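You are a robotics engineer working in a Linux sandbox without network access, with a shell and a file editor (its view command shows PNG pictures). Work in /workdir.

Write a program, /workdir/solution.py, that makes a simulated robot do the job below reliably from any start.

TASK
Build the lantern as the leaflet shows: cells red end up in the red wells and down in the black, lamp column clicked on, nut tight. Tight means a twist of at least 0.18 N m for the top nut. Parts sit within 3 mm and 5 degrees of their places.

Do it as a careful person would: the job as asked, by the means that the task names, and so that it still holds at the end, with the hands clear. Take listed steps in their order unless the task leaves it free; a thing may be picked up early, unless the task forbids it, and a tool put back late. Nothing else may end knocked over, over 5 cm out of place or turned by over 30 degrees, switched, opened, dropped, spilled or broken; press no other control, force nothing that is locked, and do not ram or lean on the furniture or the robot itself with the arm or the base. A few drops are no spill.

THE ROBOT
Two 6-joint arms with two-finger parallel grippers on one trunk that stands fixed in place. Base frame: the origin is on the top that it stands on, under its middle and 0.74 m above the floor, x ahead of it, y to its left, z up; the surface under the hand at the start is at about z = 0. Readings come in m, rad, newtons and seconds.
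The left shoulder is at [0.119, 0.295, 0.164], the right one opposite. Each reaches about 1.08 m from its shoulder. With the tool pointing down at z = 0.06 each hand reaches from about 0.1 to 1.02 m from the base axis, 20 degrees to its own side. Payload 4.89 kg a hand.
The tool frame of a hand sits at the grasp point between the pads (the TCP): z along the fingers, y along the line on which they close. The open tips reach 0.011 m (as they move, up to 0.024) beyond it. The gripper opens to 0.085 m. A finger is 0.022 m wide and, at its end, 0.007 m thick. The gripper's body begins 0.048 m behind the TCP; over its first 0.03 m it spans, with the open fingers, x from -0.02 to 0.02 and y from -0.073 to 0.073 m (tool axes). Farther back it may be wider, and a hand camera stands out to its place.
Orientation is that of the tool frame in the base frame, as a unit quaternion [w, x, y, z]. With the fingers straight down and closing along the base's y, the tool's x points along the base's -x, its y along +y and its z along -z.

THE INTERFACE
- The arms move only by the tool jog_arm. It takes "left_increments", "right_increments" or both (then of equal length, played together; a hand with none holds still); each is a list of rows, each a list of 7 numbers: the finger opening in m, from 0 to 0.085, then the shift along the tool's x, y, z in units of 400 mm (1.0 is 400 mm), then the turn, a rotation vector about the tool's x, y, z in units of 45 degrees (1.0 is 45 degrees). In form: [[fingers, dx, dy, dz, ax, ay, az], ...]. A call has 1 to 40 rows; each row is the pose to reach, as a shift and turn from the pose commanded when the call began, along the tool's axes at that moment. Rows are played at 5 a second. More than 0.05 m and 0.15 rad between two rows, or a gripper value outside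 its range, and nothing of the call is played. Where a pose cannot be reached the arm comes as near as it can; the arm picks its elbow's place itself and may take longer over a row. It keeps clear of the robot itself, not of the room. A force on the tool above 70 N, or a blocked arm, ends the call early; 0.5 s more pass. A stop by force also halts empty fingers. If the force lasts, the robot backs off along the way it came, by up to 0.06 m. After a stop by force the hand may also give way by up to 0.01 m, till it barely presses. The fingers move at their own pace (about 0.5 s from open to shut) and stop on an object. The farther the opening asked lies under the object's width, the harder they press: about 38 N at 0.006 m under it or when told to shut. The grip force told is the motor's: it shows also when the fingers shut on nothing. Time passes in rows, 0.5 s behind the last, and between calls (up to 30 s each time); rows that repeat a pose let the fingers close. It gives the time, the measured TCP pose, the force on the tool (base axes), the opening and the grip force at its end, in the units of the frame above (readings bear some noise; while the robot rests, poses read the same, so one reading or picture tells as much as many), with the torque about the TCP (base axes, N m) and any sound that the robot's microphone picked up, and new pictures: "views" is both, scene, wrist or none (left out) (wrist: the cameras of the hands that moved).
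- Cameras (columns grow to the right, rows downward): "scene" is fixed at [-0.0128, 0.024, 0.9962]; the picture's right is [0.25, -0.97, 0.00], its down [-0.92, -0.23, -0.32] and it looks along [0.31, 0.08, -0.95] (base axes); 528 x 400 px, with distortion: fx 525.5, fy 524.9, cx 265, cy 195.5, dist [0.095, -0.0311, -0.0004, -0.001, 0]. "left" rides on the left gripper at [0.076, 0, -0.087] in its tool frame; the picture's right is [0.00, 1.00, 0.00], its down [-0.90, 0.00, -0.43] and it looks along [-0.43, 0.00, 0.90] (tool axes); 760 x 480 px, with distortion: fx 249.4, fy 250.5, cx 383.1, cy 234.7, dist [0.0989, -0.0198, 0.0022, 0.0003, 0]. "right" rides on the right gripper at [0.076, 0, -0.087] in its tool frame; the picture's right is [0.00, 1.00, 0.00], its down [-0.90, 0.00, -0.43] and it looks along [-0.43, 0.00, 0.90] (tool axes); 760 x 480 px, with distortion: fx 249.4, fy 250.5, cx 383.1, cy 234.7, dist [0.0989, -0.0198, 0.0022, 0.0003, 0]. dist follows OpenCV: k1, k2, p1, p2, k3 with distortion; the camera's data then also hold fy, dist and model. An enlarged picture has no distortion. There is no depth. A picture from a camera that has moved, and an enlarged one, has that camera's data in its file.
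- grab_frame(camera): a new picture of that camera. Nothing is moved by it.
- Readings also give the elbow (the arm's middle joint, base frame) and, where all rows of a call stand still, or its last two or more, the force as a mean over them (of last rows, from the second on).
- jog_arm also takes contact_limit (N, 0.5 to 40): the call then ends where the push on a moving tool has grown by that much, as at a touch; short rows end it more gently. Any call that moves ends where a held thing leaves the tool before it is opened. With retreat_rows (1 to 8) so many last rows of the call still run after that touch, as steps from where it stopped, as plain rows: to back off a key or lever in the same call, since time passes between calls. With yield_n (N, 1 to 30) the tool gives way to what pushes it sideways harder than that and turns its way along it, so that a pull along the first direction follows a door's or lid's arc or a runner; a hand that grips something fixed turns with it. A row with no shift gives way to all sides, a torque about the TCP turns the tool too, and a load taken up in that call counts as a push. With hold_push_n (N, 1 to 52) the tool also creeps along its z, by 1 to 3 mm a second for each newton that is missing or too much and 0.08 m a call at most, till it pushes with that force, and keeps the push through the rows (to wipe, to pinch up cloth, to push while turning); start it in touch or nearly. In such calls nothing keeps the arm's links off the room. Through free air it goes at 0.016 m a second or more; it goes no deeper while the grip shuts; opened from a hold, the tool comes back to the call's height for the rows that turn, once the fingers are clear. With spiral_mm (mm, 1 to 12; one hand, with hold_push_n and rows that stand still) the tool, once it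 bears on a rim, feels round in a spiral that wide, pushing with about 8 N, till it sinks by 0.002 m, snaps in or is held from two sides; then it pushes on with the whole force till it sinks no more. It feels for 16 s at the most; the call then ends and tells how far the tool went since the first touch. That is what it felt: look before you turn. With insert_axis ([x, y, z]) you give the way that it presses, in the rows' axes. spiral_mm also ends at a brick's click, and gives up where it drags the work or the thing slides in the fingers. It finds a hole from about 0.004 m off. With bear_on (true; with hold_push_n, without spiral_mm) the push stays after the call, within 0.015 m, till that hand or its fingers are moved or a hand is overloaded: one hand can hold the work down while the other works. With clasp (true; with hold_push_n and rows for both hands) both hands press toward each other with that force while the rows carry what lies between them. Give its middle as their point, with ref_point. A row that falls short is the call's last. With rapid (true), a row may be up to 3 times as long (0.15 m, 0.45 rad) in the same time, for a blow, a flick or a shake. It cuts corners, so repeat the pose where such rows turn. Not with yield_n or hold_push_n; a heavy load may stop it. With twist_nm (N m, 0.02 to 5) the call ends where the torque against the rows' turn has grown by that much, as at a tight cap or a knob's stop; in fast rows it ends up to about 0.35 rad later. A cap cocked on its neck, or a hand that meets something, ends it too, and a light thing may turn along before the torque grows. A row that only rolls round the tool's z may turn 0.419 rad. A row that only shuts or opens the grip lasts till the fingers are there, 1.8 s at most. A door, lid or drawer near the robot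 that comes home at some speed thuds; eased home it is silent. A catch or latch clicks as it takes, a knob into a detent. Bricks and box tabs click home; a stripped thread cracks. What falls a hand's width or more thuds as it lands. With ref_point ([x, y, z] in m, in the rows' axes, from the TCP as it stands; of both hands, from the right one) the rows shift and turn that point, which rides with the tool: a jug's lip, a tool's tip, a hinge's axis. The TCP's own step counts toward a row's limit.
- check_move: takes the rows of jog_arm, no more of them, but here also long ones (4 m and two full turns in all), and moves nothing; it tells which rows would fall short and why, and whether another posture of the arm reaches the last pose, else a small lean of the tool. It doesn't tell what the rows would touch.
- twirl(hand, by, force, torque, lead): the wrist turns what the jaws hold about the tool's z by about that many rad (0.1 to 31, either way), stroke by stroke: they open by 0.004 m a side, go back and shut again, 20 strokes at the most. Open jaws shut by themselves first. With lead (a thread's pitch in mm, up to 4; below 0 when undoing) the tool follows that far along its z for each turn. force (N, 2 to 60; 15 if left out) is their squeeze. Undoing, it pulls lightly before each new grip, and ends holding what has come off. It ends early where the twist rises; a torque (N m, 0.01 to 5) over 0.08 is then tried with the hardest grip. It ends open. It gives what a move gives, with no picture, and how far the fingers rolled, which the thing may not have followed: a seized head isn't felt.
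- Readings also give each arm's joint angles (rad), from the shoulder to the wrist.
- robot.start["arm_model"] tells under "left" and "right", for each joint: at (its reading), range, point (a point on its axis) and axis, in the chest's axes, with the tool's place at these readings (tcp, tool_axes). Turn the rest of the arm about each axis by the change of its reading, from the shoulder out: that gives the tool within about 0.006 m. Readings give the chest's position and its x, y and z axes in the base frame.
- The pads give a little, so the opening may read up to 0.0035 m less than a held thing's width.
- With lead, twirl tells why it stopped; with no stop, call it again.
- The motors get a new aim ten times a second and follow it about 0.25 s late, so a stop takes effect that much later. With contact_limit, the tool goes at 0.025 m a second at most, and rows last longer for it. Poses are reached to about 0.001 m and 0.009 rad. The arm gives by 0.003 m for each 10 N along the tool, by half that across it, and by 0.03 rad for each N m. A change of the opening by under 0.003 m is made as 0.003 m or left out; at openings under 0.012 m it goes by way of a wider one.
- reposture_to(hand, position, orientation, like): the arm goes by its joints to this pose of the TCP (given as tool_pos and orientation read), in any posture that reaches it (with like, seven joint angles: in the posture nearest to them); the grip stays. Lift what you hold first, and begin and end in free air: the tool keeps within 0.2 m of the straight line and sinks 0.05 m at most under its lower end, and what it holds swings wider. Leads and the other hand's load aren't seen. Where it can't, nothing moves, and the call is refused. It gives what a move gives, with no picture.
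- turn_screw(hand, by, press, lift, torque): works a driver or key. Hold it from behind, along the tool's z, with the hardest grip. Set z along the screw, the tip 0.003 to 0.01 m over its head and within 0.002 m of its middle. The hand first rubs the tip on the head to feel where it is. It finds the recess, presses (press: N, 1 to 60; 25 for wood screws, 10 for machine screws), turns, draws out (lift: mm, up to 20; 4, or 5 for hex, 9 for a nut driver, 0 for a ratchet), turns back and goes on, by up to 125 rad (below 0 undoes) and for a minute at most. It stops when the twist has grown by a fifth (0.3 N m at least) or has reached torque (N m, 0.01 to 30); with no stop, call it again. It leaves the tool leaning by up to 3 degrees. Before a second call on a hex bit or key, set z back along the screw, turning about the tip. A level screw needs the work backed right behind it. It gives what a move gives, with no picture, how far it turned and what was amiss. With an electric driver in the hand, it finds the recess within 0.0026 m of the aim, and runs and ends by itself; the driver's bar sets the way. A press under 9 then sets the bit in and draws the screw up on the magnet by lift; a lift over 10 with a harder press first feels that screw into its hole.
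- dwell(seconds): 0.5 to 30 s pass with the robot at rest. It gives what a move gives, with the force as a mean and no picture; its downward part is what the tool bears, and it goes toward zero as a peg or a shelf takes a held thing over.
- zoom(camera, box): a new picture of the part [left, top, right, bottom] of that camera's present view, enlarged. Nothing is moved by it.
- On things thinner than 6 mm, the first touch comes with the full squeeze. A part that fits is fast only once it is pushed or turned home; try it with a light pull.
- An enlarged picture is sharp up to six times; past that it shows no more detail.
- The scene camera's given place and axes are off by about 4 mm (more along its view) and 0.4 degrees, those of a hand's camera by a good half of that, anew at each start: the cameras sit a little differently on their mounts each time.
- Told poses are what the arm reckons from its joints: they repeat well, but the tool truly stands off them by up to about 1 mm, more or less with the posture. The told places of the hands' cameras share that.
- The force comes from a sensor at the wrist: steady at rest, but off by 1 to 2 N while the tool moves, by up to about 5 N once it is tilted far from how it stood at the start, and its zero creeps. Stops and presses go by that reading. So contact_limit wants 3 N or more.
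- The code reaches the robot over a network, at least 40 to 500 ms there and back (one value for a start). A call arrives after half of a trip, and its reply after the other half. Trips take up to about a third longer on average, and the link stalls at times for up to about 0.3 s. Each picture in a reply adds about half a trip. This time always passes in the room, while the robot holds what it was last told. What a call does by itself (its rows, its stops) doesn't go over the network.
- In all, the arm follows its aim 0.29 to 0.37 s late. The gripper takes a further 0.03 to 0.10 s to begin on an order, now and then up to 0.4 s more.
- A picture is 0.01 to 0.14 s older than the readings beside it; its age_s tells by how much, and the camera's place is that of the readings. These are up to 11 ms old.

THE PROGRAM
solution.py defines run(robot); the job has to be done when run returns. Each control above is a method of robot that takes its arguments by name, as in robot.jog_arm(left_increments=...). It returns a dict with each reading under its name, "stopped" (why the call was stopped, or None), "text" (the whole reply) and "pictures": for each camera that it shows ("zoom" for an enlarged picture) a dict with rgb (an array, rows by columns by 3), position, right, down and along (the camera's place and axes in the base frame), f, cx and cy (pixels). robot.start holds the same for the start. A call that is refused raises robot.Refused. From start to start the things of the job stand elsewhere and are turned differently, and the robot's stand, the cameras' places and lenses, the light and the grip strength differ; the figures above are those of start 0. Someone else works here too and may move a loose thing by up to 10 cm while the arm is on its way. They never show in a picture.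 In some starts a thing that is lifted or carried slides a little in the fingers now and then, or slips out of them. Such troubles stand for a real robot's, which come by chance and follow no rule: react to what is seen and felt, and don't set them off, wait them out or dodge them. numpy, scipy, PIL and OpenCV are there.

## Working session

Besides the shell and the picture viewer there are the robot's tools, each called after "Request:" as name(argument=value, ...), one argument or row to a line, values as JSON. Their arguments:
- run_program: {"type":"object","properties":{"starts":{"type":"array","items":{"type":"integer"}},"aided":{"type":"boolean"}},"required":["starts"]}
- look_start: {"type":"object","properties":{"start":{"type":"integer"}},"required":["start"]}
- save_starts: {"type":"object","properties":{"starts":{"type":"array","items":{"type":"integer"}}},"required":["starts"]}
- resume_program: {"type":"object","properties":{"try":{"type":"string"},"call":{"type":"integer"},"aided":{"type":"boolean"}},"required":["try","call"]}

Start 0 reads:
t: 0.0
left_tool_pos: [0.422, 0.4422, 0.2521]
left_orientation: [0.0, 0.001, 1.0, 0.0]
left_contact_force: [0.0, 0.0, 0.0]
left_torque: [0.0, 0.0, 0.0]
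left_finger_gap: 0.0851
left_grasp_force: 0.2
left_joint angles: [-0.442, -0.36, 0.0, 2.103, 1.745, 1.571, -0.443]
left_elbow: [-0.0718, 0.35, 0.5621]
right_tool_pos: [0.386, 0.0469, 0.3381]
right_orientation: [0.0, 0.0, 1.0, 0.002]
right_contact_force: [0.0, 0.0, 0.0]
right_torque: [0.0, 0.0, 0.0]
right_finger_gap: 0.0851
right_grasp_force: 0.1
right_joint angles: [0.723, 0.145, 0.0, 1.438, 1.585, 1.569, 0.723]
right_elbow: [0.101, -0.374, 0.5849]
chest position: [0.0, -0.0001, 0.164]
chest axes: [[1.0, -0.0004, 0.0], [0.0004, 1.0, 0.0], [0.0, 0.0, 1.0]]
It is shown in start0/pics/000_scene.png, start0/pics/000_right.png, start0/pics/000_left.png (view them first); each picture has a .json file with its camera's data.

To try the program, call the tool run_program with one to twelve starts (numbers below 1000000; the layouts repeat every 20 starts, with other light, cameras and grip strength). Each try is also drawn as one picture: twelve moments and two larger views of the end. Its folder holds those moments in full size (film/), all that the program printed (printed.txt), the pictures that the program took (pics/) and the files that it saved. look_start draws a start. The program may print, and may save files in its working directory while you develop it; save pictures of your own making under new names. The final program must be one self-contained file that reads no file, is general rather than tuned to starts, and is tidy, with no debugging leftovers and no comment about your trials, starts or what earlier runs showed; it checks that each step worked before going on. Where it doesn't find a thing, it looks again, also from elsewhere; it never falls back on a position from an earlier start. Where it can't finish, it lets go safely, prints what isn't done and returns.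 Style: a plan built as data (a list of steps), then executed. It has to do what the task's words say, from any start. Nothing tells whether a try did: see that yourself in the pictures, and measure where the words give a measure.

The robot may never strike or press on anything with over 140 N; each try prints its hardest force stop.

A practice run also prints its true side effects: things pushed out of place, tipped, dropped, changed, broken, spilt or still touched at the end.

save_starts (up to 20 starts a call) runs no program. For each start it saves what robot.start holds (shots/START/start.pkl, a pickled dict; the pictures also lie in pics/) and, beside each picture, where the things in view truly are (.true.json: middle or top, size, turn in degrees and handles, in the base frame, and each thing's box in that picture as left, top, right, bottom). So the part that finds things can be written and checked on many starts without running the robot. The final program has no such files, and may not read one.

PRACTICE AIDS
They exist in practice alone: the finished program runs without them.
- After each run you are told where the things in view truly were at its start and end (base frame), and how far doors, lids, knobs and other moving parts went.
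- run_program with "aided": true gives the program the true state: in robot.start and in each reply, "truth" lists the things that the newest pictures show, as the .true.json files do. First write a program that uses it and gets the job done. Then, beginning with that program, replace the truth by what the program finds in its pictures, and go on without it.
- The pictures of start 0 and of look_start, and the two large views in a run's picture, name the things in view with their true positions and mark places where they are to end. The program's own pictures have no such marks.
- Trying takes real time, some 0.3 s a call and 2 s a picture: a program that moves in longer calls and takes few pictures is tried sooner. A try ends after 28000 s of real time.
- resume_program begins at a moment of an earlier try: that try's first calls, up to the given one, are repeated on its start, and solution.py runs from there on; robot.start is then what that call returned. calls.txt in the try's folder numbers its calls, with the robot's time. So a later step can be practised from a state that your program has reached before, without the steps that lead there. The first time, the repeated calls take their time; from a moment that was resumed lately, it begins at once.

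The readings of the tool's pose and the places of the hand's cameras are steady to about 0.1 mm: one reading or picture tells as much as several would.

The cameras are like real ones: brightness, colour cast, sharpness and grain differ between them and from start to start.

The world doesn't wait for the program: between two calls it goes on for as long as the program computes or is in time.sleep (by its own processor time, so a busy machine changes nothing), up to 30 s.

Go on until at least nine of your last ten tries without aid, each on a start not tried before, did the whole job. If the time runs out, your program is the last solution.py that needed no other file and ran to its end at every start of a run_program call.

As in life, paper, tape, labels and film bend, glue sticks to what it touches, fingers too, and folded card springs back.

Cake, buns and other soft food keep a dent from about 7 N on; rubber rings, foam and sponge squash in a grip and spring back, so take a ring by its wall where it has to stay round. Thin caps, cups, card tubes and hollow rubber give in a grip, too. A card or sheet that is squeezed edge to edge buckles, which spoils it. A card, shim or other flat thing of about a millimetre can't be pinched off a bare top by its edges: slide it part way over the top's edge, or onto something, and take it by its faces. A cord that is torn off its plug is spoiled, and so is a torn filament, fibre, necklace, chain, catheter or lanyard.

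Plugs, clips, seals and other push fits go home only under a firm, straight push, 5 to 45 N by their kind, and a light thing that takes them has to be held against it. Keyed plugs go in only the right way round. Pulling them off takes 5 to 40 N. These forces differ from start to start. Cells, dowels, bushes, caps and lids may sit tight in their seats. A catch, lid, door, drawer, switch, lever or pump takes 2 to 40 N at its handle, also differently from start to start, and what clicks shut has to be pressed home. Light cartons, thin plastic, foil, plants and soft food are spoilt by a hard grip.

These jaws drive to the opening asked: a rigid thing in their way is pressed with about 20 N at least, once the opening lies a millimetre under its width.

```bash
cd /workdir; ls -laR . | head -50; cat start0/pics/*.json; nproc; free -g; python3 -V; pip list 2>/dev/null
```

```text
.:
total 16
drwxr-xr-x  4 agent agent 4096 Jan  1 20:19 .
drwxr-xr-x 22 root  root  4096 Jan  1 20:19 ..
drwxr-xr-x  2 agent agent 4096 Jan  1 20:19 pics
drwxr-xr-x  3 agent agent 4096 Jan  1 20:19 start0

./pics:
total 8
drwxr-xr-x 2 agent agent 4096 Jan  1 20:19 .
drwxr-xr-x 4 agent agent 4096 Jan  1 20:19 ..

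./start0:
total 12
drwxr-xr-x 3 agent agent 4096 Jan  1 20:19 .
drwxr-xr-x 4 agent agent 4096 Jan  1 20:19 ..
drwxr-xr-x 2 agent agent 4096 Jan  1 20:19 pics

./start0/pics:
total 1196
drwxr-xr-x 2 agent agent   4096 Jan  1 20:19 .
drwxr-xr-x 3 agent agent   4096 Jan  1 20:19 ..
-rw-r--r-- 1 agent agent    274 Jan  1  1970 000_left.json
-rw-r--r-- 1 agent agent 452031 Jan  1  1970 000_left.png
-rw-r--r-- 1 agent agent    271 Jan  1  1970 000_right.json
-rw-r--r-- 1 agent agent 456291 Jan  1  1970 000_right.png
-rw-r--r-- 1 agent agent    276 Jan  1  1970 000_scene.json
-rw-r--r-- 1 agent agent 288684 Jan  1  1970 000_scene.png
{"position": [0.3465, 0.4415, 0.3407], "right": [0.0035, 1.0, -0.0004], "down": [0.9016, -0.003, 0.4325], "along": [0.4325, -0.0019, -0.9016], "f": 249.4, "cx": 383.1, "cy": 234.7, "fy": 250.5, "dist": [0.0989, -0.0198, 0.0022, 0.0003, 0], "model": "radial", "age_s": 0.019}{"position": [0.3113, 0.0474, 0.4246], "right": [0.0014, 1.0, 0.0026], "down": [0.9019, -0.0024, 0.432], "along": [0.432, 0.0017, -0.9019], "f": 249.4, "cx": 383.1, "cy": 234.7, "fy": 250.5, "dist": [0.0989, -0.0198, 0.0022, 0.0003, 0], "model": "radial", "age_s": 0.039}{"position": [-0.0128, 0.024, 0.9962], "right": [0.2467, -0.9691, 0.0], "down": [-0.9184, -0.2338, -0.3192], "along": [0.3094, 0.0787, -0.9477], "f": 525.5, "cx": 265.0, "cy": 195.5, "fy": 524.9, "dist": [0.095, -0.0311, -0.0004, -0.001, 0], "model": "radial", "age_s": 0.054}2
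               total        used        free      shared  buff/cache   available
Mem:               3           0           3           0           0           3
Swap:              0           0           0
Python 3.13.15
```

View /workdir/start0/pics/000_scene.png

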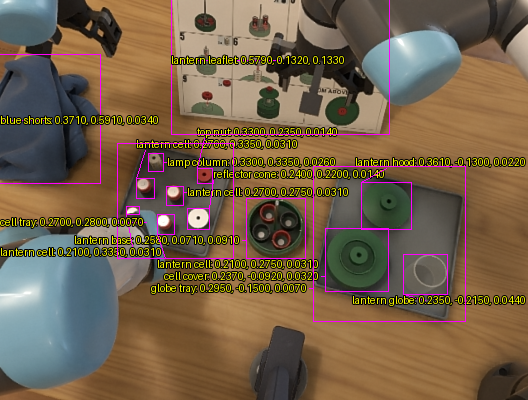

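View /workdir/start0/pics/000_right.png

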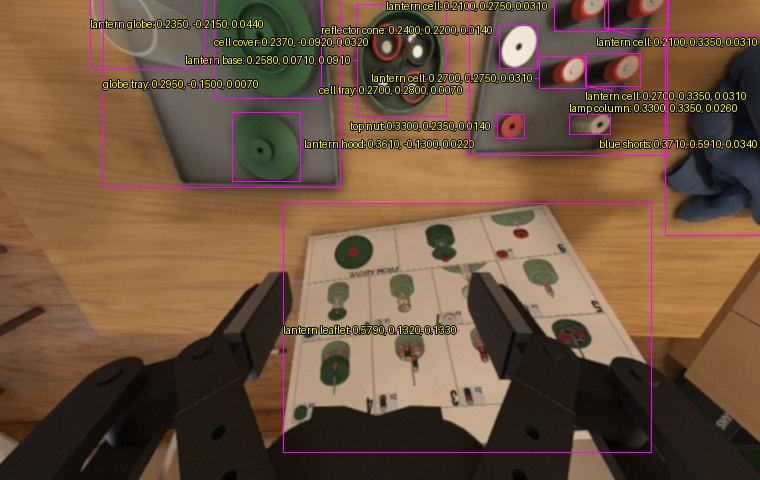

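View /workdir/start0/pics/000_left.png

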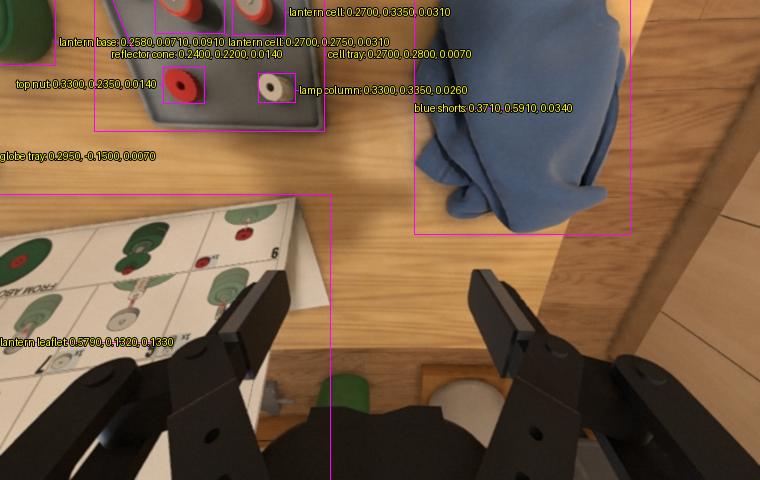

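Request:
save_starts(
  starts=[0,1,2,3,4,5,6,7,8,9,10,11,12,13,14,15,16,17,18,19],
)

```text
shots/0: start.pkl, pics/000_scene.true.json, pics/000_right.true.json, pics/000_left.true.json
shots/1: start.pkl, pics/000_scene.true.json, pics/000_right.true.json, pics/000_left.true.json
shots/2: start.pkl, pics/000_scene.true.json, pics/000_right.true.json, pics/000_left.true.json
shots/3: start.pkl, pics/000_scene.true.json, pics/000_right.true.json, pics/000_left.true.json
shots/4: start.pkl, pics/000_scene.true.json, pics/000_right.true.json, pics/000_left.true.json
shots/5: start.pkl, pics/000_scene.true.json, pics/000_right.true.json, pics/000_left.true.json
shots/6: start.pkl, pics/000_scene.true.json, pics/000_right.true.json, pics/000_left.true.json
shots/7: start.pkl, pics/000_scene.true.json, pics/000_right.true.json, pics/000_left.true.json
shots/8: start.pkl, pics/000_scene.true.json, pics/000_right.true.json, pics/000_left.true.json
shots/9: start.pkl, pics/000_scene.true.json, pics/000_right.true.json, pics/000_left.true.json
shots/10: start.pkl, pics/000_scene.true.json, pics/000_right.true.json, pics/000_left.true.json
shots/11: start.pkl, pics/000_scene.true.json, pics/000_right.true.json, pics/000_left.true.json
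shots/12: start.pkl, pics/000_scene.true.json, pics/000_right.true.json, pics/000_left.true.json
shots/13: start.pkl, pics/000_scene.true.json, pics/000_right.true.json, pics/000_left.true.json
shots/14: start.pkl, pics/000_scene.true.json, pics/000_right.true.json, pics/000_left.true.json
shots/15: start.pkl, pics/000_scene.true.json, pics/000_right.true.json, pics/000_left.true.json
shots/16: start.pkl, pics/000_scene.true.json, pics/000_right.true.json, pics/000_left.true.json
shots/17: start.pkl, pics/000_scene.true.json, pics/000_right.true.json, pics/000_left.true.json
shots/18: start.pkl, pics/000_scene.true.json, pics/000_right.true.json, pics/000_left.true.json
shots/19: start.pkl, pics/000_scene.true.json, pics/000_right.true.json, pics/000_left.true.json
```

```bash
cd /workdir; ls -R shots | head -40; python3 -c "
import numpy, scipy, cv2, PIL
print(numpy.__version__, scipy.__version__, cv2.__version__, PIL.__version__)
try:
    import matplotlib; print(matplotlib.__version__)
except Exception as e: print(e)
"
```

```text
shots:
0
1
10
11
12
13
14
15
16
17
18
19
2
3
4
5
6
7
8
9

shots/0:
pics
start.pkl

shots/0/pics:
000_left.json
000_left.png
000_left.true.json
000_right.json
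000_right.png
000_right.true.json
000_scene.json
000_scene.png
000_scene.true.json

shots/1:
pics
start.pkl
2.3.5 1.16.1 4.12.0 12.3.0
No module named 'matplotlib'
```

```bash
cd /workdir; cat shots/0/pics/000_scene.true.json; echo; python3 -c "
import pickle
d=pickle.load(open('shots/0/start.pkl','rb'))
for k,v in d.items():
    if k=='pictures':
        for c,p in v.items(): print(c,{a:(b if a!='rgb' else b.shape) for a,b in p.items()})
    else: print(k,v)
"
python3 -c "
from PIL import Image
for j in range(2):
    im=Image.new('RGB',(528*3,400*4))
    for i in range(10):
        s=j*10+i
        im.paste(Image.open(f'shots/{s}/pics/000_scene.png'),(528*(i%3),400*(i//3)))
    im.save(f'm{j}.png')
"
```

```text
{"time_s": 0.0, "things": [{"name": "lantern base", "centre": [0.258, 0.071, 0.091], "size": [0.112, 0.112, 0.181], "yaw": -7.0, "tilt": 0, "foot_top_z": [0.0, 0.181], "box": [246, 198, 305, 258]}, {"name": "lantern cell", "centre": [0.21, 0.335, 0.031], "size": [0.026, 0.026, 0.05], "yaw": 180.0, "tilt": 0, "foot_top_z": [0.006, 0.056], "box": [126, 206, 139, 214]}, {"name": "lantern cell", "centre": [0.21, 0.275, 0.031], "size": [0.026, 0.026, 0.05], "yaw": 180.0, "tilt": 0, "foot_top_z": [0.006, 0.056], "box": [157, 214, 174, 234]}, {"name": "lantern cell", "centre": [0.27, 0.335, 0.031], "size": [0.026, 0.026, 0.05], "yaw": 180.0, "tilt": 0, "foot_top_z": [0.006, 0.056], "box": [136, 178, 154, 198]}, {"name": "lantern cell", "centre": [0.27, 0.275, 0.031], "size": [0.026, 0.026, 0.05], "yaw": 180.0, "tilt": 0, "foot_top_z": [0.006, 0.056], "box": [166, 186, 183, 205]}, {"name": "cell cover", "centre": [0.237, -0.092, 0.032], "size": [0.112, 0.112, 0.052], "yaw": 180.0, "tilt": 0, "foot_top_z": [0.006, 0.058], "box": [325, 228, 388, 291]}, {"name": "reflector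 cone", "centre": [0.24, 0.22, 0.014], "size": [0.04, 0.04, 0.016], "yaw": 180.0, "tilt": 0, "foot_top_z": [0.006, 0.022], "box": [187, 208, 209, 229]}, {"name": "lantern globe", "centre": [0.235, -0.215, 0.044], "size": [0.058, 0.057, 0.075], "yaw": 180.0, "tilt": 0, "foot_top_z": [0.006, 0.081], "box": [403, 254, 447, 294]}, {"name": "lantern hood", "centre": [0.361, -0.13, 0.022], "size": [0.096, 0.094, 0.031], "yaw": 180.0, "tilt": 0, "foot_top_z": [0.006, 0.037], "box": [361, 182, 411, 229]}, {"name": "lamp column", "centre": [0.33, 0.335, 0.026], "size": [0.022, 0.021, 0.04], "yaw": 180.0, "tilt": 0, "foot_top_z": [0.006, 0.046], "box": [148, 153, 163, 171]}, {"name": "top nut", "centre": [0.33, 0.235, 0.014], "size": [0.03, 0.03, 0.015], "yaw": 180.0, "tilt": 0, "foot_top_z": [0.006, 0.021], "box": [197, 168, 212, 183]}, {"name": "blue shorts", "centre": [0.371, 0.591, 0.034], "corners": [[0.247, 0.51, 0.003], [0.476, 0.536, 0.001], [0.445, 0.684, 0.034], [0.222, 0.629, 0.002]], "top_z": 0.115, "own_corners": [[0.382, 0.637, 0.001], [0.252, 0.628, 0.001], [0.253, 0.523, 0.005], [0.401, 0.498, 0.002]], "lies_open": 0.18, "neck": [0.295, 0.571, 0.001], "box": [-13, 54, 100, 183]}, {"name": "lantern leaflet", "centre": [0.579, 0.132, 0.133], "size": [0.42, 0.193, 0.265], "yaw": -82.0, "tilt": 0, "foot_top_z": [0.0, 0.265], "box": [171, -12, 389, 134]}, {"name": "cell tray", "centre": [0.27, 0.28, 0.007], "size": [0.19, 0.2, 0.014], "yaw": -90.0, "tilt": 0, "foot_top_z": [0.0, 0.014], "box": [117, 143, 233, 258]}, {"name": "globe tray", "centre": [0.295, -0.15, 0.007], "size": [0.25, 0.25, 0.014], "yaw": -90.0, "tilt": 0, "foot_top_z": [0.0, 0.014], "box": [313, 166, 465, 321]}]}
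stopped None
text t: 0.0
left_tool_pos: [0.422, 0.4422, 0.2521]
left_orientation: [0.0, 0.001, 1.0, 0.0]
left_contact_force: [0.0, 0.0, 0.0]
left_torque: [0.0, 0.0, 0.0]
left_finger_gap: 0.0851
left_grasp_force: 0.2
left_joint angles: [-0.442, -0.36, 0.0, 2.103, 1.745, 1.571, -0.443]
left_elbow: [-0.0718, 0.35, 0.5621]
right_tool_pos: [0.386, 0.0469, 0.3381]
right_orientation: [0.0, 0.0, 1.0, 0.002]
right_contact_force: [0.0, 0.0, 0.0]
right_torque: [0.0, 0.0, 0.0]
right_finger_gap: 0.0851
right_grasp_force: 0.1
right_joint angles: [0.723, 0.145, 0.0, 1.438, 1.585, 1.569, 0.723]
right_elbow: [0.101, -0.374, 0.5849]
chest position: [0.0, -0.0001, 0.164]
chest axes: [[1.0, -0.0004, 0.0], [0.0004, 1.0, 0.0], [0.0, 0.0, 1.0]]
t 0.0
left_tool_pos [0.422, 0.4422, 0.2521]
left_orientation [0.0, 0.001, 1.0, 0.0]
left_contact_force [0.0, 0.0, 0.0]
left_torque [0.0, 0.0, 0.0]
left_finger_gap 0.0851
left_grasp_force 0.2
left_joint angles [-0.442, -0.36, 0.0, 2.103, 1.745, 1.571, -0.443]
left_elbow [-0.0718, 0.35, 0.5621]
right_tool_pos [0.386, 0.0469, 0.3381]
right_orientation [0.0, 0.0, 1.0, 0.002]
right_contact_force [0.0, 0.0, 0.0]
right_torque [0.0, 0.0, 0.0]
right_finger_gap 0.0851
right_grasp_force 0.1
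right_joint angles [0.723, 0.145, 0.0, 1.438, 1.585, 1.569, 0.723]
right_elbow [0.101, -0.374, 0.5849]
chest position [0.0, -0.0001, 0.164]
chest axes [[1.0, -0.0004, 0.0], [0.0004, 1.0, 0.0], [0.0, 0.0, 1.0]]
scene {'position': array([-0.0128,  0.024 ,  0.9962]), 'right': array([ 0.2467, -0.9691,  0.    ]), 'down': array([-0.9184, -0.2338, -0.3192]), 'along': array([ 0.3094,  0.0787, -0.9477]), 'f': 525.5, 'cx': 265.0, 'cy': 195.5, 'fy': 524.9, 'dist': array([ 0.095 , -0.0311, -0.0004, -0.001 ,  0.    ]), 'model': 'radial', 'age_s': 0.054, 'rgb': (400, 528, 3)}
right {'position': array([0.3113, 0.0474, 0.4246]), 'right': array([0.0014, 1.    , 0.0026]), 'down': array([ 0.9019, -0.0024,  0.432 ]), 'along': array([ 0.432 ,  0.0017, -0.9019]), 'f': 249.4, 'cx': 383.1, 'cy': 234.7, 'fy': 250.5, 'dist': array([ 0.0989, -0.0198,  0.0022,  0.0003,  0.    ]), 'model': 'radial', 'age_s': 0.039, 'rgb': (480, 760, 3)}
left {'position': array([0.3465, 0.4415, 0.3407]), 'right': array([ 3.5e-03,  1.0e+00, -4.0e-04]), 'down': array([ 0.9016, -0.003 ,  0.4325]), 'along': array([ 0.4325, -0.0019, -0.9016]), 'f': 249.4, 'cx': 383.1, 'cy': 234.7, 'fy': 250.5, 'dist': array([ 0.0989, -0.0198,  0.0022,  0.0003,  0.    ]), 'model': 'radial', 'age_s': 0.019, 'rgb': (480, 760, 3)}
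arm_model {'left': {'at': [-0.4407, -0.35901, 0.0, 2.10312, 1.74463, 1.57045, -0.44279], 'range': [[-2.96706, 2.96706], [-1.65806, 1.95477], [0.0, 0.0], [0.03491, 2.86234], [-1.15192, 4.76475], [-2.96706, 2.96706], [-3.05433, 3.05433]], 'point': [[0.06, 0.42, 0.0], [0.1189, 0.2952, 0.0], [0.1189, 0.2952, 0.0], [-0.0721, 0.35, 0.3979], [0.2772, 0.5147, 0.3303], [0.3313, 0.3998, 0.3303], [0.4218, 0.4425, 0.2304]], 'axis': [[0.0, 0.0, -1.0], [-0.4266, 0.9045, 0.0], [0.0, 0.0, 0.0], [-0.4266, 0.9045, 0.0], [0.4266, -0.9045, 0.0], [0.9045, 0.4266, 0.0006], [-0.0007, 0.0001, 1.0]], 'slides': [False, False, False, False, False, False, False], 'tcp': [0.4219, 0.4424, 0.0884], 'tool_axes': [[-1.0, 0.002, -0.0007], [0.002, 1.0, -0.0001], [0.0007, -0.0001, -1.0]]}, 'right': {'at': [0.72292, 0.14434, 0.0, 1.4385, 1.58476, 1.56853, 0.72274], 'range': [[-2.96706, 2.96706], [-1.65806, 1.95477], [0.0, 0.0], [0.03491, 2.86234], [-1.15192, 4.76475], [-2.96706, 2.96706], [-3.05433, 3.05433]], 'point': [[0.06, -0.42, 0.0], [-0.0313, -0.3165, 0.0], [-0.0313, -0.3165, 0.0], [0.1012, -0.3743, 0.4206], [0.3951, -0.115, 0.4159], [0.3111, -0.0197, 0.4159], [0.3861, 0.0467, 0.3161]], 'axis': [[0.0, 0.0, 1.0], [-0.6616, 0.7499, 0.0], [0.0, 0.0, 0.0], [-0.6616, 0.7499, 0.0], [0.6616, -0.7499, 0.0], [-0.7499, -0.6616, -0.0019], [0.0, 0.0029, -1.0]], 'slides': [False, False, False, False, False, False, False], 'tcp': [0.3861, 0.0471, 0.174], 'tool_axes': [[-1.0, -0.0002, 0.0], [-0.0002, 1.0, 0.0029], [0.0, 0.0029, -1.0]]}}
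```

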